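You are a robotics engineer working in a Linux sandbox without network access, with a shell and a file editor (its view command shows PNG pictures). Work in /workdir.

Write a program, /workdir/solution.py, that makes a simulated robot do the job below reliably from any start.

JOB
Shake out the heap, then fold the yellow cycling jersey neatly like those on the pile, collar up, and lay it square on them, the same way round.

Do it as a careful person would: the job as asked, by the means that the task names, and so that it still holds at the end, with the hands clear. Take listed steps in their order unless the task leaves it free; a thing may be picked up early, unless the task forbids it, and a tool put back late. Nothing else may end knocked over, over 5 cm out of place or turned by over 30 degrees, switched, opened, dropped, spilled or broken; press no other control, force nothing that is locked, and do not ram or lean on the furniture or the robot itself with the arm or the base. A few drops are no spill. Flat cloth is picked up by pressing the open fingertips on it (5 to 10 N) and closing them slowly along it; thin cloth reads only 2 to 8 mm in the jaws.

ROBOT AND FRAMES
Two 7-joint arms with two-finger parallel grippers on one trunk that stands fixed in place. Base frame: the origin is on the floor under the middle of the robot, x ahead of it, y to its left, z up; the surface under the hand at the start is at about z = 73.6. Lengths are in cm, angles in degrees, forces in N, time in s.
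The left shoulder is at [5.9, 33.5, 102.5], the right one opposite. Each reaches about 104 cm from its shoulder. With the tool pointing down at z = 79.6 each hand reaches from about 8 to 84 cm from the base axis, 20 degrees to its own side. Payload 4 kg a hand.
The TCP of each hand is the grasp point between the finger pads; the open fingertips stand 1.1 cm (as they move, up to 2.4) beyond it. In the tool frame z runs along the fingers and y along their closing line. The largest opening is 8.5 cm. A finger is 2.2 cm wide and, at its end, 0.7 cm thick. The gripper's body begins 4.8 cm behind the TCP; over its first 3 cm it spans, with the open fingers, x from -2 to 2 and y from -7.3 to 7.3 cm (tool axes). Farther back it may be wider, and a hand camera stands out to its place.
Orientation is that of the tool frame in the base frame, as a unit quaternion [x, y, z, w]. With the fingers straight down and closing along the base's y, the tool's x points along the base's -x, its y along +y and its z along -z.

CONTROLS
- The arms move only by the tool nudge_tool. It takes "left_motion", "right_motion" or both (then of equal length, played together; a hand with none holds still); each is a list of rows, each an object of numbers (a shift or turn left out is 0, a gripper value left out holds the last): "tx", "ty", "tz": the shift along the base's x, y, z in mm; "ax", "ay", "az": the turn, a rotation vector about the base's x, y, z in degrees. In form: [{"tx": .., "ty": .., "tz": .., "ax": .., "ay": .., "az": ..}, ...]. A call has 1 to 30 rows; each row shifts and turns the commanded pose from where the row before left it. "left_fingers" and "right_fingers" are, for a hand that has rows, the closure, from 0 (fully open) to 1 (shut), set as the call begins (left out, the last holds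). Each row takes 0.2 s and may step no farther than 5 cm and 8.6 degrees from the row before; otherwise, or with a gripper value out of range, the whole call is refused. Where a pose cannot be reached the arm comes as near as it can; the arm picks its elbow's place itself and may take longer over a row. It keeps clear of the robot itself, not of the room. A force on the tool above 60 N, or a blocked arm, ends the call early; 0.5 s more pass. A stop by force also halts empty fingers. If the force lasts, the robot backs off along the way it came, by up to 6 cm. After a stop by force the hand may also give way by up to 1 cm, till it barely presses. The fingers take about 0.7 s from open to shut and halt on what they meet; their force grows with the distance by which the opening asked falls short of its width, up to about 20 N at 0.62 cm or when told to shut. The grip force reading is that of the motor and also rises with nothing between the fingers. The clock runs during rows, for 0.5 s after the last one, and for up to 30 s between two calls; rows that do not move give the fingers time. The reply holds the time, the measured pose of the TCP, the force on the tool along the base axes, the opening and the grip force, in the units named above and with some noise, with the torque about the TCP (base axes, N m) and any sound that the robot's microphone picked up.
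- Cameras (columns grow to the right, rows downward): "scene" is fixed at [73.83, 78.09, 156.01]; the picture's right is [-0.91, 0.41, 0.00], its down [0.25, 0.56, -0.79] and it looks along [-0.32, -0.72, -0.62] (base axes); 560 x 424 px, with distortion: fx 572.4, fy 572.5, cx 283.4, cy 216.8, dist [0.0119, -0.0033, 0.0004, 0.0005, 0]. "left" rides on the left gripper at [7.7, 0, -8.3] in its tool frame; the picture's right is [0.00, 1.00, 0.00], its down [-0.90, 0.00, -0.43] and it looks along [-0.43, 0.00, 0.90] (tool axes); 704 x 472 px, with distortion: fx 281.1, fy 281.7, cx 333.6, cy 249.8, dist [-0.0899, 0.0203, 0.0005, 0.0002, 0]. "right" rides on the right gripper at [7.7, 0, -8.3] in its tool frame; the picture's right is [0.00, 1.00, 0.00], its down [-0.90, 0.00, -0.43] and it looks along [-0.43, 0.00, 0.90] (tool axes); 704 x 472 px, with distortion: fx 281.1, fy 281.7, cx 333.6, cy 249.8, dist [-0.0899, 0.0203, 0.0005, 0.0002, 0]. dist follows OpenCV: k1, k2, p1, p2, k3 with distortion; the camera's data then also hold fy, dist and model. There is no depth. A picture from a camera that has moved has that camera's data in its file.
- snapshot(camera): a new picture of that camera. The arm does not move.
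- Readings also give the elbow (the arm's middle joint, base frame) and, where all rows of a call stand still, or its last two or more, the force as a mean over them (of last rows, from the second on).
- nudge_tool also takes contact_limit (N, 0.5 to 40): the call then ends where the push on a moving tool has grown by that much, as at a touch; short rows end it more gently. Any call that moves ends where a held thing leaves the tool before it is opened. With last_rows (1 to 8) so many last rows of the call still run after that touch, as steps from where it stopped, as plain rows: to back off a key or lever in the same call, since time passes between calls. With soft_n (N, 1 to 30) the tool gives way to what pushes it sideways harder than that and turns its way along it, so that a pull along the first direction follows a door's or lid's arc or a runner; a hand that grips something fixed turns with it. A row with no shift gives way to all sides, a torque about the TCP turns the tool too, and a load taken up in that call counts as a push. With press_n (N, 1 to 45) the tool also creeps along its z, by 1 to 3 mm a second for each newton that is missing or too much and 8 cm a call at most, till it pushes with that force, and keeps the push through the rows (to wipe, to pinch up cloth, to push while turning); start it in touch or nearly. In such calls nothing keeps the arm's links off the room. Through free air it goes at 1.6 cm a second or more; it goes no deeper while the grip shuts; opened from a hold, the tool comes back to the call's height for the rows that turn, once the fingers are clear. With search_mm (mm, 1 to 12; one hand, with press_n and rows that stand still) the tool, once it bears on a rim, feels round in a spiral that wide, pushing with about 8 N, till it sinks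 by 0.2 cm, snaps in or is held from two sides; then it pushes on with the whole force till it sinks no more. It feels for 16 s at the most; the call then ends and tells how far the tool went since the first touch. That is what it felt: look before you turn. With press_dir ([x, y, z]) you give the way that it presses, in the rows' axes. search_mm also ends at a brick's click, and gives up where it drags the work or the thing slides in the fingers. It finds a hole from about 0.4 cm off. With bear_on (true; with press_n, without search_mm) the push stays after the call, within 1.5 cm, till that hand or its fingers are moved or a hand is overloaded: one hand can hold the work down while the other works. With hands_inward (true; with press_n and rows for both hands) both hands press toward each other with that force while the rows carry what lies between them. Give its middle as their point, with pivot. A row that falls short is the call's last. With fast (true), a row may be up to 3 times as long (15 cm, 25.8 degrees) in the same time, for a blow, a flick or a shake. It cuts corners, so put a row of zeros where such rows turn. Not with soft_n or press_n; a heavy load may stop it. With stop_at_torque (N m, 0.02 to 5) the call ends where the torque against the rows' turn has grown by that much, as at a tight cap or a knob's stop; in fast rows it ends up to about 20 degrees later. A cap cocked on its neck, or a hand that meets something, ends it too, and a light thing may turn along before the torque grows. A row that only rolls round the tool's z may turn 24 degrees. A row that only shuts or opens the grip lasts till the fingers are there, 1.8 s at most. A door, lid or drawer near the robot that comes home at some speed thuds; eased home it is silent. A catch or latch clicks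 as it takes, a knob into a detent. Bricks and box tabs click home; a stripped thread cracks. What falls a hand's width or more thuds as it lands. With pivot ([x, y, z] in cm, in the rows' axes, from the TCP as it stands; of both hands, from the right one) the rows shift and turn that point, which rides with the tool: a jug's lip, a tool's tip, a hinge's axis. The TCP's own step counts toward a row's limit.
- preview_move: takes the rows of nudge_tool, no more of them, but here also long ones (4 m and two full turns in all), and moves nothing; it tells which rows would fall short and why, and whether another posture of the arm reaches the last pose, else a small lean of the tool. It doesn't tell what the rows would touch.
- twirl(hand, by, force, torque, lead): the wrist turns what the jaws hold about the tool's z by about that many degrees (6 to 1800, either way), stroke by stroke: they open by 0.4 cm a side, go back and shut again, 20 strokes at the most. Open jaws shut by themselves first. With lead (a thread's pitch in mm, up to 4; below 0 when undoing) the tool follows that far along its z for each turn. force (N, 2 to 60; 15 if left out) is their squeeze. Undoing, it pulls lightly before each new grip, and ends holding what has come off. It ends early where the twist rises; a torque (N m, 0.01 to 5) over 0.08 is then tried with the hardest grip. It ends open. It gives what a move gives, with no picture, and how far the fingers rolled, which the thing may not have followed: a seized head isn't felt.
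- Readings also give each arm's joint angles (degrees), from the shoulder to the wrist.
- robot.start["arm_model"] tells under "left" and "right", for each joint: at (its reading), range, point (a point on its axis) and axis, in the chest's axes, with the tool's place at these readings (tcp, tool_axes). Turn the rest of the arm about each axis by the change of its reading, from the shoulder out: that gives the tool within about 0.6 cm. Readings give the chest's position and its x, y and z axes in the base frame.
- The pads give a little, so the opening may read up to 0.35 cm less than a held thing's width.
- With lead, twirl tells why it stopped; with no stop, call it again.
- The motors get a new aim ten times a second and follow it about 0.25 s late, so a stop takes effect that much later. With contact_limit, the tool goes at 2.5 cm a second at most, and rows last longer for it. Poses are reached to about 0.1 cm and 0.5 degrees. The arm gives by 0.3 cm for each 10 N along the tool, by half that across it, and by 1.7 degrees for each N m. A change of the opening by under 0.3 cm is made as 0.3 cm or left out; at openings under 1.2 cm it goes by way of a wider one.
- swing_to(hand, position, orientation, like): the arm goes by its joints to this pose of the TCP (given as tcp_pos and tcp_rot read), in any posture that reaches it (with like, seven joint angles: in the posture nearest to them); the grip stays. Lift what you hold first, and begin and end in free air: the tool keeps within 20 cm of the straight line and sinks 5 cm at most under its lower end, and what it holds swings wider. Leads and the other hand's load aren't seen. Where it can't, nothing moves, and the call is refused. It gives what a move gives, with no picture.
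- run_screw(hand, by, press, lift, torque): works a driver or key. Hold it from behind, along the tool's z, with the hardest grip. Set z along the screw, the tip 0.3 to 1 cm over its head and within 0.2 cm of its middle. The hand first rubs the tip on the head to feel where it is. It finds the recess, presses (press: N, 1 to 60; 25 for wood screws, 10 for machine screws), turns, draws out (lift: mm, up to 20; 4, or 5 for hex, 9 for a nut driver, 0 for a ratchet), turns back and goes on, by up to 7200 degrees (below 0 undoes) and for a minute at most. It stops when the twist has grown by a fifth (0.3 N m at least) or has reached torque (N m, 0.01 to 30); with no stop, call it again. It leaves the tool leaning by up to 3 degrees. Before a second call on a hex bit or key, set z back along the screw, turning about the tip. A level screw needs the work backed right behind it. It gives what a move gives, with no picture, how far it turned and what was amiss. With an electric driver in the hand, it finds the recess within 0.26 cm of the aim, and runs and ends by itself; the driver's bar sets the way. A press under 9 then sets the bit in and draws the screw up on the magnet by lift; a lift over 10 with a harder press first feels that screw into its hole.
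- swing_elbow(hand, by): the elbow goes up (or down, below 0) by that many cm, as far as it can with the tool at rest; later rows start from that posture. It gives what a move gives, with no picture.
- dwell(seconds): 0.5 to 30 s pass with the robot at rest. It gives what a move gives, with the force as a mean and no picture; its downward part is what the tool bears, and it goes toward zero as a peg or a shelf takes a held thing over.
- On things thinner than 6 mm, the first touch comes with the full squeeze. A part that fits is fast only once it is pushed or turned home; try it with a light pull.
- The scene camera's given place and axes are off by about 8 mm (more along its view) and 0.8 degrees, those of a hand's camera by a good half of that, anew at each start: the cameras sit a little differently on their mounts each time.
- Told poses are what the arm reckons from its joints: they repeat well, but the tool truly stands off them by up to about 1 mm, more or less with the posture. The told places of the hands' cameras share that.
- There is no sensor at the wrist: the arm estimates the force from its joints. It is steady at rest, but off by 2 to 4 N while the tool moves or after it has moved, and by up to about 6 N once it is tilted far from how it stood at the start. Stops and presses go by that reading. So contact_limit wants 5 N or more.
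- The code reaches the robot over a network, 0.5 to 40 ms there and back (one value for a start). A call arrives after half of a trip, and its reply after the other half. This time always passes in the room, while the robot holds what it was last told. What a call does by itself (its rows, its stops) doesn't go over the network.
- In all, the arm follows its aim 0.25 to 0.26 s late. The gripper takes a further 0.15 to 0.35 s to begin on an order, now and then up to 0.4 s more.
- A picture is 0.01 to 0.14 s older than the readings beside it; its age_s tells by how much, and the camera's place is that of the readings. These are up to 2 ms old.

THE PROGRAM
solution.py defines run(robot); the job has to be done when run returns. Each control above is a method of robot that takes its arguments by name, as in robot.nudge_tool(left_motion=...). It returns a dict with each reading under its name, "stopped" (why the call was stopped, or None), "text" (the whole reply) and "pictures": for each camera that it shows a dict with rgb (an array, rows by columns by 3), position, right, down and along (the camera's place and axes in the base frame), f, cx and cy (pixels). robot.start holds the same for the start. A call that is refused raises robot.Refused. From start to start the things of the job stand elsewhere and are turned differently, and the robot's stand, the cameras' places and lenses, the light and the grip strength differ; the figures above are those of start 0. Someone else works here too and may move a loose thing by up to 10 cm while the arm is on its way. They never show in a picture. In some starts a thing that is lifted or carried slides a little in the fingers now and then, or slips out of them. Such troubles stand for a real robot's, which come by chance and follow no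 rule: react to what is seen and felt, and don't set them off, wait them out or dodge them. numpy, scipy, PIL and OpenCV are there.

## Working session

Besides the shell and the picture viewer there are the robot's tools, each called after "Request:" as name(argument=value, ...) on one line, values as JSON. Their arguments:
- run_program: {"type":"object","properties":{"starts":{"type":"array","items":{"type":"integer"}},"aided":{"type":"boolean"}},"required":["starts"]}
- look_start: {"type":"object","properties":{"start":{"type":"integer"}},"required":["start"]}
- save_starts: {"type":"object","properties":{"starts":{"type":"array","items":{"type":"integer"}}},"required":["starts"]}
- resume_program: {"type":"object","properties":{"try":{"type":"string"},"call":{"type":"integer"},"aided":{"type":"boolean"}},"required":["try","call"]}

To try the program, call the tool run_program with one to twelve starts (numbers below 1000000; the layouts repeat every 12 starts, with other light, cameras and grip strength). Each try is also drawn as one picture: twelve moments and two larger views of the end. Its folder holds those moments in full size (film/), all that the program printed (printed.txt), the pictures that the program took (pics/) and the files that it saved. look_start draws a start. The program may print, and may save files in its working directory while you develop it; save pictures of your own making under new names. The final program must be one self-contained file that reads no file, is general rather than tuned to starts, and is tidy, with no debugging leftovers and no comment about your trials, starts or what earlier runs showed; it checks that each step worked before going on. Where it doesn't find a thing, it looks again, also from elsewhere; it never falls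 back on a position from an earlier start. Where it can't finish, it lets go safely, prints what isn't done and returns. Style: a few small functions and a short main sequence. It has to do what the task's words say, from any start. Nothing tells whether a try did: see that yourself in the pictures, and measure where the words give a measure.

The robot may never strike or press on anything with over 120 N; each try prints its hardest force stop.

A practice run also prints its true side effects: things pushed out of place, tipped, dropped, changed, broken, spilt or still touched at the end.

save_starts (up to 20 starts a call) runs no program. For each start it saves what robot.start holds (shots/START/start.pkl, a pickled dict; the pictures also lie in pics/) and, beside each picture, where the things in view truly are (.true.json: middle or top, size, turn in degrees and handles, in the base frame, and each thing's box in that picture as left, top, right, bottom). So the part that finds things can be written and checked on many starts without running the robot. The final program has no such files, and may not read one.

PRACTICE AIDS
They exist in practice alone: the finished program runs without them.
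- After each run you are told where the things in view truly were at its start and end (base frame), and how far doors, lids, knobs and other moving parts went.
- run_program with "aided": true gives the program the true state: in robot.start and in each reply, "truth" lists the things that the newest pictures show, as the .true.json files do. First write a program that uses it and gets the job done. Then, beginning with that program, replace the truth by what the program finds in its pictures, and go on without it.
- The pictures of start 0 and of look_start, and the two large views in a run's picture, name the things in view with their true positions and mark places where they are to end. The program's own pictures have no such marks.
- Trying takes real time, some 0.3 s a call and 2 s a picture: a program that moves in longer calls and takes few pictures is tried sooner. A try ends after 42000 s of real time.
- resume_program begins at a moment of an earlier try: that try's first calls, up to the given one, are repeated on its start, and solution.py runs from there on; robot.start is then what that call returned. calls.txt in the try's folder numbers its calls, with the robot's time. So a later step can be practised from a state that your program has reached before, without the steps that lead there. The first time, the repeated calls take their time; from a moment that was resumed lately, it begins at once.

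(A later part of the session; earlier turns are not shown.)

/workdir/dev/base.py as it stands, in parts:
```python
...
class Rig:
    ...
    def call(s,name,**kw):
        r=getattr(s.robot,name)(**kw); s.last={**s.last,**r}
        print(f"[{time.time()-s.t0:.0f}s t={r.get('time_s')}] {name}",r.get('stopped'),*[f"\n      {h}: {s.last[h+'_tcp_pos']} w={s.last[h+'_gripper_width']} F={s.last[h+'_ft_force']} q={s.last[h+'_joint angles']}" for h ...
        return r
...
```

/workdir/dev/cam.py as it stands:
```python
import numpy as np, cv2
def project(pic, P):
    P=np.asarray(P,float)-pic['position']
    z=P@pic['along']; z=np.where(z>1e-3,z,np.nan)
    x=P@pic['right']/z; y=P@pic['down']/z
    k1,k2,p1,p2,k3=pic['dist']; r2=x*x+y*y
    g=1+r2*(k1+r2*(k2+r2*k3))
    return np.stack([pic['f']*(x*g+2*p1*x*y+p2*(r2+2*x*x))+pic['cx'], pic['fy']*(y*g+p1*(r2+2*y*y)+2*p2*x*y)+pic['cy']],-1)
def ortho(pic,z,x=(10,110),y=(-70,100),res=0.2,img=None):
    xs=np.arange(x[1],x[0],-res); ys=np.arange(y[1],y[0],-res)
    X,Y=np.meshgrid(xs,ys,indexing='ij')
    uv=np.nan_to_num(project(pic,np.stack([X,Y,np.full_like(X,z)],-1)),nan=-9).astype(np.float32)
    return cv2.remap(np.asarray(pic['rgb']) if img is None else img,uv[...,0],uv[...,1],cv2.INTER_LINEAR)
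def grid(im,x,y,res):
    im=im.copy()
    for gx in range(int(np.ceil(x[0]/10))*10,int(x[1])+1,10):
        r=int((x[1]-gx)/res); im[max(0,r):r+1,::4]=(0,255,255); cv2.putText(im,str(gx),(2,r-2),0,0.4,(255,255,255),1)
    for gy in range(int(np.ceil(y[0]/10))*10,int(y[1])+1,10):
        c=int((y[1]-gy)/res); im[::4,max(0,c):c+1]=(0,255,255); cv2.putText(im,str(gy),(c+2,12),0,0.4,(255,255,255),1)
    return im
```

Request:
run_program(starts=[0,1,4,8], aided=true)

```text
start 0: the program ran to its end; ended at 77 s after 37 calls; force stops 0; side effects: none; picture: runs/004_start0/film.png
truly, at the start (base frame, cm): yellow cycling jersey middle [53.4, 10.8, 77.1], its own corners (two of the hem, then the upper outer ends) [[54.0, 4.4, 73.7], [50.9, 10.6, 73.7], [57.4, 20.7, 73.7], [57.8, 12.1, 73.7]], the middle of its top edge [55.9, 11.8, 81.2], 17% lying open; folded yellow jersey middle [50.5, -21.5, 76.7], turned -86.0 degrees; folded yellow jersey middle [51.4, -20.9, 74.6], turned -89.0 degrees
truly, at the end (base frame, cm): yellow cycling jersey middle [40.1, 23.5, 74.8], its own corners (two of the hem, then the upper outer ends) [[39.3, 10.0, 76.2], [54.8, 19.4, 74.0], [37.5, 51.6, 73.8], [38.3, 5.9, 74.2]], the middle of its top edge [45.8, 26.7, 74.2], 42% lying open
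ool None 
      left: [61.86, 50.97, 131.68] w=0.36 F=[-0.9, -1.1, -2.1] q=[23.8, 22.7, 78.6, 54.8, -40.4, 81.5, 38.8] 
      right: [61.98, 6.02, 131.58] w=0.67 F=[2.5, 1.1, -1.8] q=[70.6, 28.9, 75.2, 55.5, -51.2, 66.4, -10.2] []
[863s] snap 4 scene sleeves {'name': 'yellow cycling jersey', 'centre': [62.9, 24.1, 124.7], 'corners': [[58.1, 7.4, 124.3], [65.7, 6.5, 132.0], [64.7, 51.6, 129.8], [61.5, 52.7, 129.2]], 'top_z': 132.2, 'own_corners': [[63.2, 11.0, 128.7], [66.4, 18.5, 112.5], [62.8, 51.7, 129.0], [64.0, 7.5, 129.2]], 'lies_open': 0.23, 'neck': [68.4, 27.4, 123.1]}
[886s t=68.5] nudge_tool None 
      left: [82.06, 51.08, 119.59] w=0.36 F=[-2.5, -0.6, 0.3] q=[10.9, 43.0, 66.4, 50.7, -59.9, 60.7, 38.9] 
      right: [81.9, 6.08, 119.67] w=0.67 F=[0.2, -0.9, -0.9] q=[50.7, 46.9, 61.5, 54.9, -72.9, 40.4, 9.7] []
[940s t=71.6] nudge_tool None 
      left: [38.0, 50.89, 77.52] w=0.36 F=[0.8, -1.7, 0.0] q=[8.1, 45.7, 55.5, 122.9, -58.2, 43.9, 86.6] 
      right: [38.03, 5.89, 77.44] w=0.67 F=[2.5, 1.5, 1.7] q=[83.1, 57.2, 57.2, 96.0, -55.2, 58.7, -7.2] []
[956s t=73.1] nudge_tool None 
      left: [38.0, 50.89, 77.55] w=5.96 F=[0.6, -0.4, -1.5] q=[8.2, 45.7, 55.5, 122.8, -58.1, 44.0, 86.4] 
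      right: [38.03, 5.86, 77.48] w=5.92 F=[2.0, -1.6, 0.5] q=[82.8, 57.1, 57.0, 95.7, -54.9, 59.1, -7.0] []
[965s t=74.2] nudge_tool None 
      left: [38.02, 53.92, 87.6] w=5.96 F=[-2.1, 0.5, -0.3] q=[11.9, 36.4, 67.5, 114.8, -41.0, 57.0, 76.0] 
      right: [37.94, 2.86, 87.45] w=5.92 F=[0.1, 0.8, 1.1] q=[85.7, 46.9, 65.0, 96.2, -45.8, 67.2, -8.7] []
[968s t=76.8] nudge_tool None 
      left: [47.99, 36.54, 125.59] w=5.96 F=[-1.1, 0.0, -1.6] q=[69.4, 18.0, 109.9, 72.4, -30.4, 94.4, 31.2] 
      right: [48.05, 8.62, 125.61] w=5.92 F=[2.2, -0.3, -0.8] q=[62.1, 41.7, 69.3, 13.1, -40.0, 115.6, -35.7] []
[969s] snap 5 left flat {'name': 'yellow cycling jersey', 'centre': [40.1, 23.5, 74.8], 'corners': [[31.9, 5.2, 74.3], [49.9, 7.8, 74.2], [38.8, 51.4, 73.7], [34.9, 51.5, 74.2]], 'top_z': 78.1, 'own_corners': [[39.3, 10.0, 76.2], [54.8, 19.4, 74.0], [37.5, 51.6, 73.8], [38.3, 5.9, 74.2]], 'lies_open': 0.42, 'neck': [45.8, 26.7, 74.2]}
[969s] snap 6 right flat {'name': 'yellow cycling jersey', 'centre': [40.1, 23.5, 74.8], 'corners': [[31.9, 5.2, 74.3], [49.9, 7.8, 74.2], [38.8, 51.4, 73.7], [34.9, 51.5, 74.2]], 'top_z': 78.1, 'own_corners': [[39.3, 10.0, 76.2], [54.8, 19.4, 74.0], [37.5, 51.6, 73.8], [38.3, 5.9, 74.2]], 'lies_open': 0.42, 'neck': [45.8, 26.7, 74.2]}

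start 1: the program ran to its end; ended at 78 s after 37 calls; force stops 0; side effects: none; picture: runs/004_start1/film.png
truly, at the start (base frame, cm): yellow cycling jersey middle [60.5, 2.0, 77.5], its own corners (two of the hem, then the upper outer ends) [[65.4, -2.2, 74.2], [58.9, 0.1, 74.2], [56.5, 11.9, 74.2], [62.8, 5.9, 74.1]], the middle of its top edge [61.7, 4.4, 81.6], 17% lying open; folded yellow jersey middle [49.8, -29.1, 77.1], turned -90.0 degrees; folded yellow jersey middle [50.7, -29.0, 75.0], turned -92.0 degrees
truly, at the end (base frame, cm): yellow cycling jersey middle [44.5, 17.9, 74.6], its own corners (two of the hem, then the upper outer ends) [[64.9, -1.6, 74.2], [68.2, 32.6, 75.0], [37.4, 43.4, 75.1], [38.1, -2.6, 75.6]], the middle of its top edge [43.7, 18.1, 74.6], 71% lying open
62.04, 43.38, 132.03] w=0.31 F=[-1.9, -2.8, -1.5] q=[35.0, 21.7, 83.1, 56.4, -40.5, 82.7, 32.0] 
      right: [62.01, -1.63, 132.07] w=0.6 F=[1.5, -0.3, -2.6] q=[67.8, 33.7, 95.6, 53.4, -64.6, 83.0, -1.5] []
[784s] snap 4 scene sleeves {'name': 'yellow cycling jersey', 'centre': [62.0, 18.6, 119.9], 'corners': [[58.3, -0.8, 128.1], [64.3, -1.5, 128.9], [65.4, 43.7, 131.0], [60.7, 44.6, 128.4]], 'top_z': 132.3, 'own_corners': [[62.7, -1.1, 99.7], [62.7, 31.8, 95.3], [63.1, 43.7, 130.1], [64.0, -1.1, 130.4]], 'lies_open': 0.21, 'neck': [67.3, 19.1, 124.3]}
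[798s t=69.5] nudge_tool None 
      left: [82.01, 43.44, 120.21] w=0.31 F=[-0.4, -4.5, -1.3] q=[19.0, 41.5, 68.8, 54.1, -60.5, 60.8, 35.3] 
      right: [81.97, -1.71, 120.21] w=0.6 F=[1.2, -2.0, -3.4] q=[50.1, 51.0, 83.1, 54.0, -83.1, 57.8, 11.4] []
[843s t=72.6] nudge_tool None 
      left: [37.78, 43.39, 77.97] w=0.31 F=[0.5, -1.4, 1.3] q=[22.1, 44.2, 58.8, 128.8, -61.0, 43.0, 80.5] 
      right: [38.0, -1.48, 77.98] w=0.6 F=[4.9, 0.3, -1.1] q=[86.5, 63.7, 75.1, 107.6, -68.2, 69.0, 13.4] []
[855s t=74.1] nudge_tool None 
      left: [37.89, 43.41, 78.02] w=5.93 F=[-0.1, 0.0, -0.7] q=[22.1, 44.2, 58.9, 128.6, -60.8, 43.1, 80.3] 
      right: [38.11, -1.51, 77.97] w=6.01 F=[3.3, -1.2, -1.6] q=[86.2, 63.8, 75.0, 107.0, -67.8, 69.3, 12.9] []
[857s t=75.2] nudge_tool None 
      left: [37.82, 46.43, 88.0] w=5.93 F=[-0.2, -0.3, -2.0] q=[27.9, 34.0, 73.7, 121.1, -40.8, 55.5, 68.5] 
      right: [38.01, -4.46, 88.08] w=6.01 F=[3.6, 0.8, -3.6] q=[88.4, 53.5, 84.7, 106.1, -55.7, 76.1, 11.5] []
[858s t=77.5] nudge_tool None 
      left: [48.05, 28.86, 126.03] w=5.93 F=[-0.8, -2.3, -0.7] q=[77.4, 23.7, 114.3, 71.2, -34.0, 97.0, 24.4] 
      right: [48.09, 0.87, 125.96] w=6.01 F=[1.3, -1.7, -0.6] q=[76.3, 38.5, 96.3, 40.5, -45.7, 108.9, -15.1] []
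[859s] snap 5 left flat {'name': 'yellow cycling jersey', 'centre': [44.5, 17.9, 74.6], 'corners': [[32.7, -2.2, 75.3], [64.9, -1.6, 74.2], [68.2, 32.6, 75.0], [34.6, 44.2, 74.8]], 'top_z': 78.4, 'own_corners': [[64.9, -1.6, 74.2], [68.2, 32.6, 75.0], [37.4, 43.4, 75.1], [38.1, -2.6, 75.6]], 'lies_open': 0.71, 'neck': [43.7, 18.1, 74.6]}
[859s] snap 6 right flat {'name': 'yellow cycling jersey', 'centre': [44.5, 17.9, 74.6], 'corners': [[32.7, -2.2, 75.3], [64.9, -1.6, 74.2], [68.2, 32.6, 75.0], [34.6, 44.2, 74.8]], 'top_z': 78.4, 'own_corners': [[64.9, -1.6, 74.2], [68.2, 32.6, 75.0], [37.4, 43.4, 75.1], [38.1, -2.6, 75.6]], 'lies_open': 0.71, 'neck': [43.7, 18.1, 74.6]}

start 4: the program ran to its end; ended at 73 s after 37 calls; force stops 0; side effects: none; picture: runs/004_start4/film.png
truly, at the start (base frame, cm): yellow cycling jersey middle [58.0, 5.3, 76.9], its own corners (two of the hem, then the upper outer ends) [[62.9, 1.0, 73.5], [56.4, 3.4, 73.5], [54.3, 15.2, 73.5], [60.4, 9.2, 73.4]], the middle of its top edge [59.3, 7.7, 81.0], 17% lying open; folded yellow jersey middle [54.5, -20.7, 76.5], turned -89.0 degrees; folded yellow jersey middle [55.4, -20.8, 74.4], turned -91.0 degrees
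truly, at the end (base frame, cm): yellow cycling jersey middle [46.4, 27.7, 73.9], its own corners (two of the hem, then the upper outer ends) [[69.4, 11.3, 74.1], [68.2, 45.0, 74.5], [37.0, 51.9, 74.1], [38.1, 5.1, 74.8]], the middle of its top edge [44.9, 26.8, 74.0], 72% lying open
udge_tool None 
      left: [61.9, 51.73, 131.35] w=0.36 F=[1.1, -3.9, 2.8] q=[21.0, 22.0, 74.3, 54.3, -38.5, 80.8, 38.5] 
      right: [61.96, 6.77, 131.42] w=0.4 F=[-1.1, 1.8, -1.6] q=[69.9, 28.3, 71.4, 55.3, -48.4, 64.8, -12.6] []
[752s] snap 4 scene sleeves {'name': 'yellow cycling jersey', 'centre': [62.2, 28.8, 117.4], 'corners': [[60.3, 7.0, 128.8], [64.7, 7.4, 131.3], [65.2, 52.0, 130.4], [60.5, 53.1, 127.6]], 'top_z': 131.9, 'own_corners': [[61.7, 12.1, 94.3], [62.3, 44.5, 93.6], [62.8, 52.1, 129.7], [63.6, 7.7, 129.8]], 'lies_open': 0.22, 'neck': [68.5, 28.1, 123.3]}
[771s t=64.4] nudge_tool None 
      left: [82.03, 51.8, 119.4] w=0.36 F=[2.7, -4.1, -0.3] q=[10.2, 42.0, 63.0, 51.6, -56.7, 58.3, 38.7] 
      right: [81.99, 6.79, 119.34] w=0.4 F=[-0.2, 2.3, -2.8] q=[49.5, 46.1, 56.7, 54.5, -69.5, 38.0, 9.0] []
[802s t=67.5] nudge_tool None 
      left: [37.85, 51.79, 77.47] w=0.36 F=[1.7, -3.5, 1.0] q=[4.7, 44.3, 52.1, 122.4, -56.1, 41.8, 85.8] 
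      right: [38.03, 6.78, 77.45] w=0.4 F=[0.5, 2.4, 0.7] q=[82.2, 56.7, 54.9, 94.1, -52.9, 58.3, -9.7] []
[820s t=69.4] nudge_tool None 
      left: [37.92, 51.82, 77.48] w=5.96 F=[1.5, -1.1, 0.8] q=[4.7, 44.4, 52.1, 122.1, -55.8, 41.9, 85.6] 
      right: [38.05, 6.75, 77.42] w=5.96 F=[1.1, 0.8, -1.5] q=[81.9, 56.6, 54.6, 94.2, -53.0, 58.2, -9.5] []
[823s t=70.7] nudge_tool None 
      left: [37.89, 54.9, 87.52] w=5.96 F=[-0.1, 0.3, 0.3] q=[8.9, 35.5, 64.4, 114.0, -39.3, 55.8, 75.5] 
      right: [38.09, 3.79, 87.47] w=5.96 F=[0.8, -0.1, -0.4] q=[84.3, 46.3, 61.7, 94.2, -43.6, 66.7, -11.7] []
[824s t=73.4] nudge_tool None 
      left: [48.05, 37.21, 125.36] w=5.96 F=[2.0, -1.1, 0.3] q=[71.1, 14.8, 106.7, 72.7, -25.9, 92.0, 28.1] 
      right: [47.91, 9.33, 125.29] w=5.96 F=[1.6, 1.5, -1.2] q=[61.6, 42.1, 65.8, 11.9, -37.6, 115.5, -36.9] []
[825s] snap 5 left flat {'name': 'yellow cycling jersey', 'centre': [46.4, 27.7, 73.9], 'corners': [[35.2, 5.0, 74.3], [69.4, 11.3, 74.1], [68.2, 45.0, 74.5], [34.4, 52.8, 74.2]], 'top_z': 77.4, 'own_corners': [[69.4, 11.3, 74.1], [68.2, 45.0, 74.5], [37.0, 51.9, 74.1], [38.1, 5.1, 74.8]], 'lies_open': 0.72, 'neck': [44.9, 26.8, 74.0]}
[826s] snap 6 right flat {'name': 'yellow cycling jersey', 'centre': [46.4, 27.7, 73.9], 'corners': [[35.2, 5.0, 74.3], [69.4, 11.3, 74.1], [68.2, 45.0, 74.5], [34.4, 52.8, 74.2]], 'top_z': 77.4, 'own_corners': [[69.4, 11.3, 74.1], [68.2, 45.0, 74.5], [37.0, 51.9, 74.1], [38.1, 5.1, 74.8]], 'lies_open': 0.72, 'neck': [44.9, 26.8, 74.0]}

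start 8: the program ran to its end; ended at 75 s after 37 calls; force stops 0; side effects: none; picture: runs/004_start8/film.png
truly, at the start (base frame, cm): yellow cycling jersey middle [55.3, 1.6, 76.5], its own corners (two of the hem, then the upper outer ends) [[59.4, -3.4, 73.2], [53.4, 0.1, 73.2], [53.1, 12.0, 73.2], [58.2, 5.1, 73.1]], the middle of its top edge [56.8, 3.8, 80.6], 17% lying open; folded yellow jersey middle [43.0, -25.5, 76.1], turned -94.0 degrees; folded yellow jersey middle [44.0, -25.0, 74.0], turned -97.0 degrees
truly, at the end (base frame, cm): yellow cycling jersey middle [48.4, 25.2, 73.6], its own corners (two of the hem, then the upper outer ends) [[71.6, 8.9, 73.2], [69.5, 42.5, 73.6], [37.4, 48.1, 74.8], [36.6, 1.6, 73.6]], the middle of its top edge [48.1, 24.8, 73.6], 71% lying open
ne 
      left: [62.02, 47.04, 131.12] w=0.35 F=[1.0, -1.0, -0.3] q=[26.4, 25.4, 83.8, 52.6, -45.5, 87.8, 36.6] 
      right: [62.01, 2.04, 130.99] w=0.32 F=[0.5, -0.1, 0.7] q=[69.9, 27.9, 77.5, 56.7, -49.8, 69.7, -7.7] []
[693s] snap 4 scene sleeves {'name': 'yellow cycling jersey', 'centre': [62.7, 25.5, 115.2], 'corners': [[60.4, 48.7, 127.6], [60.7, 2.3, 129.8], [64.8, 2.6, 130.7], [65.3, 47.8, 129.8]], 'top_z': 130.9, 'own_corners': [[61.7, 9.0, 91.9], [62.0, 41.0, 92.7], [63.0, 47.5, 129.2], [63.5, 2.9, 129.3]], 'lies_open': 0.22, 'neck': [68.9, 25.0, 119.0]}
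[708s t=66.3] nudge_tool None 
      left: [81.94, 47.03, 119.15] w=0.35 F=[0.2, 2.5, 0.5] q=[17.0, 43.8, 72.8, 54.4, -65.0, 61.9, 39.2] 
      right: [81.99, 1.9, 119.09] w=0.32 F=[-3.0, -0.6, -2.3] q=[47.9, 47.1, 65.3, 51.6, -69.0, 49.2, 6.4] []
[736s t=69.5] nudge_tool None 
      left: [38.01, 46.98, 77.13] w=0.35 F=[-0.7, -3.2, -0.3] q=[16.9, 47.9, 60.4, 126.4, -63.7, 46.0, 87.3] 
      right: [38.05, 2.08, 77.13] w=0.32 F=[-0.6, -1.6, -0.1] q=[82.0, 56.5, 59.0, 101.6, -57.6, 58.0, 0.5] []
[750s t=71.0] nudge_tool None 
      left: [38.05, 46.93, 77.1] w=5.97 F=[-0.2, -4.0, -0.4] q=[17.0, 48.0, 60.4, 126.3, -63.6, 46.0, 87.0] 
      right: [38.01, 2.09, 77.12] w=5.97 F=[-0.6, 0.2, -0.7] q=[81.9, 56.4, 58.9, 101.6, -57.5, 58.0, 0.6] []
[757s t=72.1] nudge_tool None 
      left: [37.99, 49.96, 87.12] w=5.97 F=[0.7, -1.9, -1.6] q=[21.5, 38.8, 74.6, 119.0, -45.3, 58.2, 76.9] 
      right: [38.05, -0.89, 87.18] w=5.97 F=[-2.7, -0.3, -0.3] q=[84.7, 45.7, 67.2, 101.5, -46.6, 65.9, -2.2] []
[759s t=74.7] nudge_tool None 
      left: [48.04, 32.49, 125.13] w=5.97 F=[0.4, -0.8, 0.0] q=[70.9, 25.2, 116.7, 73.6, -37.8, 98.0, 32.6] 
      right: [48.05, 4.45, 125.04] w=5.97 F=[-0.8, 0.1, 0.0] q=[73.9, 36.8, 77.8, 35.4, -34.2, 105.8, -25.2] []
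[760s] snap 5 left flat {'name': 'yellow cycling jersey', 'centre': [48.4, 25.2, 73.6], 'corners': [[34.7, 49.1, 73.7], [35.0, 1.6, 74.2], [71.6, 8.9, 73.2], [69.5, 42.5, 73.6]], 'top_z': 76.0, 'own_corners': [[71.6, 8.9, 73.2], [69.5, 42.5, 73.6], [37.4, 48.1, 74.8], [36.6, 1.6, 73.6]], 'lies_open': 0.71, 'neck': [48.1, 24.8, 73.6]}
[760s] snap 6 right flat {'name': 'yellow cycling jersey', 'centre': [48.4, 25.2, 73.6], 'corners': [[34.7, 49.1, 73.7], [35.0, 1.6, 74.2], [71.6, 8.9, 73.2], [69.5, 42.5, 73.6]], 'top_z': 76.0, 'own_corners': [[71.6, 8.9, 73.2], [69.5, 42.5, 73.6], [37.4, 48.1, 74.8], [36.6, 1.6, 73.6]], 'lies_open': 0.71, 'neck': [48.1, 24.8, 73.6]}
```

```bash
cd /workdir/dev && cat > sheet.py <<'EOF'
import sys,glob,pickle,os
from cam import *
def tile(ims,n):
    h=max(i.shape[0] for i in ims); w=max(i.shape[1] for i in ims)
    ims=[np.pad(i,((0,h-i.shape[0]),(0,w-i.shape[1]),(0,0))) for i in ims]
    while len(ims)%n: ims.append(np.zeros_like(ims[0]))
    return np.vstack([np.hstack(ims[i:i+n]) for i in range(0,len(ims),n)])
def load(f):
    d=pickle.load(open(f,'rb')); return d,d['pictures'][os.path.basename(f).split('_')[1]]
def save(im,name='a'): cv2.imwrite(f'/workdir/tmp/{name}.png',np.ascontiguousarray(im[:,:,::-1]))
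if __name__=='__main__':
    n=int(sys.argv[1]); w=int(sys.argv[2]); ims=[]
    for f in sys.argv[3:]:
        im=np.array(load(f)[1]['rgb']) if f.endswith('pkl') else cv2.imread(f)[:,:,::-1]
        im=cv2.resize(im,(w,int(w*im.shape[0]/im.shape[1])),interpolation=cv2.INTER_AREA)
        cv2.putText(im,'/'.join(f.split('/')[-3:]).replace('runs/','')[:-4],(4,14),0,0.42,(255,255,255),1); ims.append(im)
    save(tile(ims,n))
EOF
python3 sheet.py 4 480 ../runs/004_start*/snap00[1346]*.pkl; grep -v snap ../runs/004_start1/printed.txt | sed -n 6,16p; grep -v snap ../runs/004_start4/printed.txt | sed -n 6,16p; grep -h "^L" ../runs/004*/printed.txt
```

```text
      right: [45.0, -27.17, 110.02] w=8.53 F=[0.0, 0.1, -2.5] q=[63.1, 34.9, 98.4, 85.4, -34.9, 99.0, 31.2] []
[4s t=6.0] nudge_tool None 
      left: [56.52, 11.93, 85.25] w=4.52 F=[-0.2, -0.9, -1.5] q=[55.0, 57.5, 66.7, 81.7, -52.6, 75.5, -7.0] []
[10s t=7.1] nudge_tool None 
      left: [56.47, 11.91, 76.81] w=4.52 F=[-0.5, -1.1, -0.6] q=[53.7, 63.7, 61.9, 86.2, -59.7, 66.8, -2.3] []
[43s t=8.6] nudge_tool None 
      left: [56.56, 11.83, 76.75] w=0.31 F=[-2.2, -1.5, 7.5] q=[53.6, 63.6, 61.7, 86.3, -59.9, 66.5, -2.2] []
[92s t=11.0] nudge_tool None 
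      left: [56.43, 11.93, 104.53] w=0.31 F=[0.2, -0.9, -1.6] q=[52.7, 45.7, 72.7, 61.9, -43.5, 98.0, -16.3] []
[121s t=13.3] nudge_tool None 
      left: [55.0, -4.13, 136.09] w=0.31 F=[0.6, -2.8, -2.9] q=[78.3, 23.6, 81.8, 51.9, -46.2, 77.1, -15.8] []
      right: [45.05, -18.58, 109.99] w=8.52 F=[0.7, 1.0, 0.2] q=[68.1, 24.5, 74.7, 81.8, -23.6, 91.2, 5.0] []
[4s t=6.1] nudge_tool None 
      left: [54.28, 15.14, 84.56] w=4.51 F=[2.7, -0.1, 0.1] q=[51.6, 50.0, 56.7, 90.0, -44.8, 65.2, -5.3] []
[14s t=7.4] nudge_tool None 
      left: [54.35, 15.23, 75.81] w=4.56 F=[0.4, -0.9, 6.4] q=[49.0, 57.5, 51.2, 93.1, -52.3, 56.2, 0.0] []
[46s t=8.9] nudge_tool None 
      left: [54.39, 15.13, 76.04] w=0.36 F=[1.3, -1.4, 6.4] q=[49.1, 57.1, 51.3, 93.3, -52.3, 56.0, -0.2] []
[88s t=10.9] nudge_tool None 
      left: [54.16, 15.32, 104.79] w=0.36 F=[-0.6, -2.4, 0.4] q=[51.7, 37.7, 63.3, 69.5, -32.9, 91.3, -15.5] []
[120s t=13.2] nudge_tool None 
      left: [54.99, 4.26, 135.36] w=0.36 F=[4.5, -1.1, 1.7] q=[72.4, 16.6, 70.2, 52.5, -30.3, 80.1, -15.1] []
L 39.09359282542345
L 39.87465611136979
L 38.818265030781575
L 45.97641786829418
```

View /workdir/tmp/a.png

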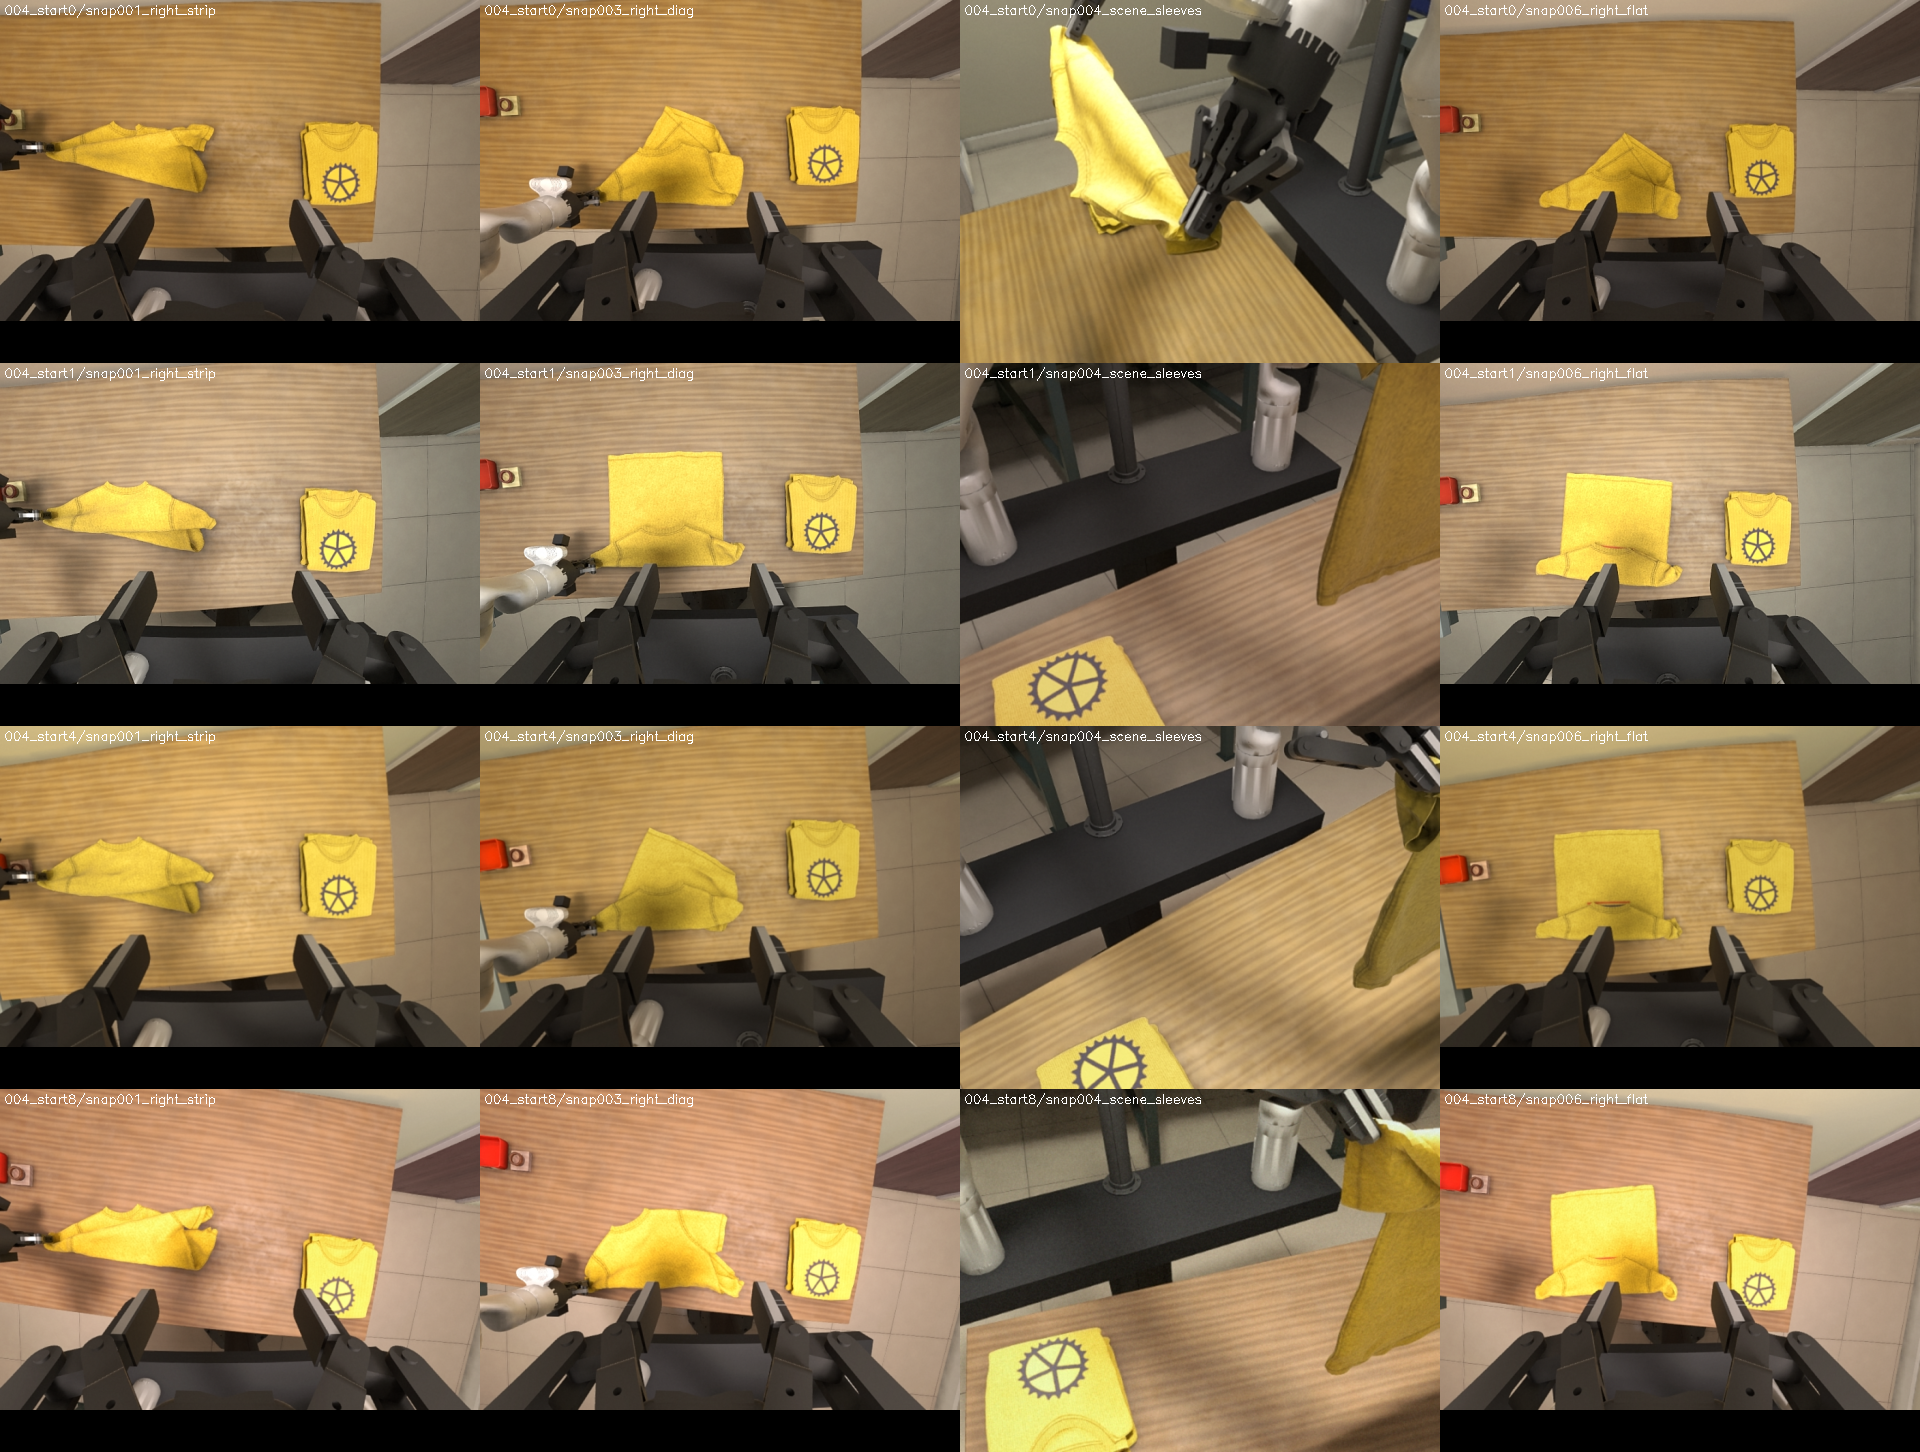

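Request:
save_starts(starts=[20,21,22,23,24,25,26,27,28,29,30,31,32,33,34,35,36,37,38,39])

```text
shots/20: start.pkl, pics/000_scene.true.json, pics/000_right.true.json, pics/000_left.true.json
shots/21: start.pkl, pics/000_scene.true.json, pics/000_right.true.json, pics/000_left.true.json
shots/22: start.pkl, pics/000_scene.true.json, pics/000_right.true.json, pics/000_left.true.json
shots/23: start.pkl, pics/000_scene.true.json, pics/000_right.true.json, pics/000_left.true.json
shots/24: start.pkl, pics/000_scene.true.json, pics/000_right.true.json, pics/000_left.true.json
shots/25: start.pkl, pics/000_scene.true.json, pics/000_right.true.json, pics/000_left.true.json
shots/26: start.pkl, pics/000_scene.true.json, pics/000_right.true.json, pics/000_left.true.json
shots/27: start.pkl, pics/000_scene.true.json, pics/000_right.true.json, pics/000_left.true.json
shots/28: start.pkl, pics/000_scene.true.json, pics/000_right.true.json, pics/000_left.true.json
shots/29: start.pkl, pics/000_scene.true.json, pics/000_right.true.json, pics/000_left.true.json
shots/30: start.pkl, pics/000_scene.true.json, pics/000_right.true.json, pics/000_left.true.json
shots/31: start.pkl, pics/000_scene.true.json, pics/000_right.true.json, pics/000_left.true.json
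shots/32: start.pkl, pics/000_scene.true.json, pics/000_right.true.json, pics/000_left.true.json
shots/33: start.pkl, pics/000_scene.true.json, pics/000_right.true.json, pics/000_left.true.json
shots/34: start.pkl, pics/000_scene.true.json, pics/000_right.true.json, pics/000_left.true.json
shots/35: start.pkl, pics/000_scene.true.json, pics/000_right.true.json, pics/000_left.true.json
shots/36: start.pkl, pics/000_scene.true.json, pics/000_right.true.json, pics/000_left.true.json
shots/37: start.pkl, pics/000_scene.true.json, pics/000_right.true.json, pics/000_left.true.json
shots/38: start.pkl, pics/000_scene.true.json, pics/000_right.true.json, pics/000_left.true.json
shots/39: start.pkl, pics/000_scene.true.json, pics/000_right.true.json, pics/000_left.true.json
```

```bash
cd /workdir/dev && grep -v "snap\|^ " ../runs/004_start1/printed.txt | cut -c1-40 | tr '\n' ' '; cat > data.py <<'EOF'
import json,pickle,glob
from sheet import *
def start(s):
    d=pickle.load(open(f'/workdir/shots/{s}/start.pkl','rb')); seen={}
    for c in ['scene','left','right']:
        for t in json.load(open(f'/workdir/shots/{s}/pics/000_{c}.true.json'))['things']:
            seen[str(t['centre'])]=t
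    T=list(seen.values())
    pile=max([t for t in T if 'folded' in t['name']],key=lambda t:t['centre'][2])
    heap=[t for t in T if 'cycl' in t['name']][0]
    return d,pile,heap,pile['centre'][2]-3.1
EOF
python3 -c "
from data import *
print()
for s in range(40):
    d,pile,heap,zt=start(s); out=[]
    for c in ('left','right'):
        p=d['pictures'][c]; hx,hy,_=heap['centre']
        a=ortho(p,zt+6,(hx-5,hx+5),(hy-5,hy+5)).reshape(-1,3)
        b=ortho(p,zt,(hx-18,hx-14),(hy-8,hy+25)).reshape(-1,3); b=b[b.sum(1)>0]
        out+= [np.median(a,0).astype(int),np.median(b,0).astype(int) if len(b) else None]
    print(s,*out)
"
```

```text
variant True [2s t=3.2] nudge_tool None  [3s t=4.3] nudge_tool None  [4s t=6.0] nudge_tool None  [10s t=7.1] nudge_tool None  [43s t=8.6] nudge_tool None  [92s t=11.0] nudge_tool None  [121s t=13.3] nudge_tool None  [175s t=19.9] nudge_tool None  [182s t=20.8] nudge_tool None  [221s t=24.5] nudge_tool None  [245s t=26.8] nudge_tool None  [262s t=27.9] nudge_tool None  [379s t=33.4] nudge_tool None  L 39.87465611136979 [428s t=36.6] nudge_tool None  [482s t=40.2] nudge_tool None  [506s t=42.0] nudge_tool None  [558s t=45.4] nudge_tool None  [576s t=46.9] nudge_tool None  [586s t=48.0] nudge_tool None  [603s t=50.3] nudge_tool None  [619s t=52.5] nudge_tool None  [629s t=53.8] nudge_tool None  [693s t=59.3] nudge_tool None  {'left': 0, 'right': np.float64(0.0)} [725s t=62.4] nudge_tool None  [732s t=63.1] nudge_tool None  [783s t=68.0] nudge_tool None  [798s t=69.5] nudge_tool None  [843s t=72.6] nudge_tool None  [855s t=74.1] nudge_tool None  [857s t=75.2] nudge_tool None  [858s t=77.5] nudge_tool None  
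0 [200 155  50] [156 121  82] [231 185  62] [169 128  73]
1 [209 177  74] [167 144 110] [241 205  85] [169 142 110]
2 [201 161  61] [171 124  84] [207 172  81] [167 123  83]
3 [196 195  95] [151 129 116] [179 179  87] [133 113  91]
4 [202 173  70] [186 153 105] [238 203  76] [209 165  97]
5 [254 251  73] [180 153 102] [230 217  79] [151 121  82]
6 [229 188  71] [137 116  68] [224 199  69] [126 108  50]
7 [31 27 14] [126 107  54] [186 169  53] [122 101  58]
8 [252 228 103] [212 171 140] [244 229  99] [207 152 113]
9 [252 230  83] [210 176 133] [232 212  95] [172 141 103]
10 [238 219 116] [159 142  97] [252 232 132] [160 137  89]
11 [194 151  50] [148 118  96] [242 202  93] [167 142 124]
12 [253 230  70] [205 163 132] [211 210  78] [152 134  96]
13 [243 184  78] [167 137  89] [254 222  94] [179 144  85]
14 [217 193  67] [180 134 115] [182 153  70] [145 103  95]
15 [221 181  66] [223 173 126] [46 36 23] [199 154 105]
16 [183 174  59] [142 126  93] [218 198  64] [166 136  97]
17 [225 207  86] [195 159 132] [247 216 102] [198 144 115]
18 [251 192  88] [202 137 114] [225 194  97] [165 117  96]
19 [160 130  49] [155 123  82] [217 183  75] [175 137  88]
20 [205 176  59] [172 137 101] [252 215  76] [190 138  99]
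21 [230 181  72] [161 124  91] [197 175  69] [125 102  63]
22 [243 203  79] [210 156 139] [254 228  83] [208 147 111]
23 [234 203  81] [149 132  93] [255 254 106] [191 165 106]
24 [248 212  70] [174 134  85] [209 185  74] [135 103  64]
25 [172 159  45] [163 142  81] [214 196  64] [162 136  73]
26 [203 178  58] [156 121  93] [135 104  32] [161 115  78]
27 [194 170  77] [147 109  86] [190 173  77] [131  96  70]
28 [221 174  31] [158 129  88] [180 153  33] [110  93  61]
29 [199 183  64] [158 131 100] [203 186  58] [157 125  84]
30 [203 169  76] [176 135 119] [214 182  91] [175 131 121]
31 [33 31 27] [140 124  86] [223 182  77] [166 139  88]
32 [228 217  94] [189 165 125] [237 225 102] [189 162 123]
33 [169 150  58] [175 133 125] [192 169  80] [171 125 106]
34 [254 195  80] [188 131  97] [249 228 107] [177 138 108]
35 [254 251 113] [191 147 105] [254 230 121] [190 129  97]
36 [203 167  32] [143 109  89] [235 190  50] [144 106  82]
37 [198 155  69] [184 132 125] [224 200  69] [173 132 105]
38 [196 169  63] [151 130  69] [248 212  77] [168 140  64]
39 [184 165  38] [147 107  84] [167 163  43] [122  96  71]
```

```bash
cd /workdir/dev && python3 -c "
from data import *
ims=[]
for s,c in ((6,'right'),(7,'left'),(10,'right'),(25,'right'),(38,'right'),(0,'right')):
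    d,pile,heap,zt=start(s)
    im=np.array(d['pictures'][c]['rgb'])[:400]; f=cv2.GaussianBlur(im.astype(np.float32),(0,0),1)+1
    R,G,B=f[...,0],f[...,1],f[...,2]
    cm=lambda v,a,b: cv2.applyColorMap(np.uint8(np.clip((v-a)/(b-a),0,1)*255),cv2.COLORMAP_JET)[:,:,::-1]
    ims+=[cv2.resize(i,None,fx=.6,fy=.6,interpolation=cv2.INTER_AREA) for i in (im,cm((G-B)/G,0,1),cm(G/R,.6,1.05),cm(G-B,0,180))]
save(tile(ims,4))
"
```

```text
(no output)
```

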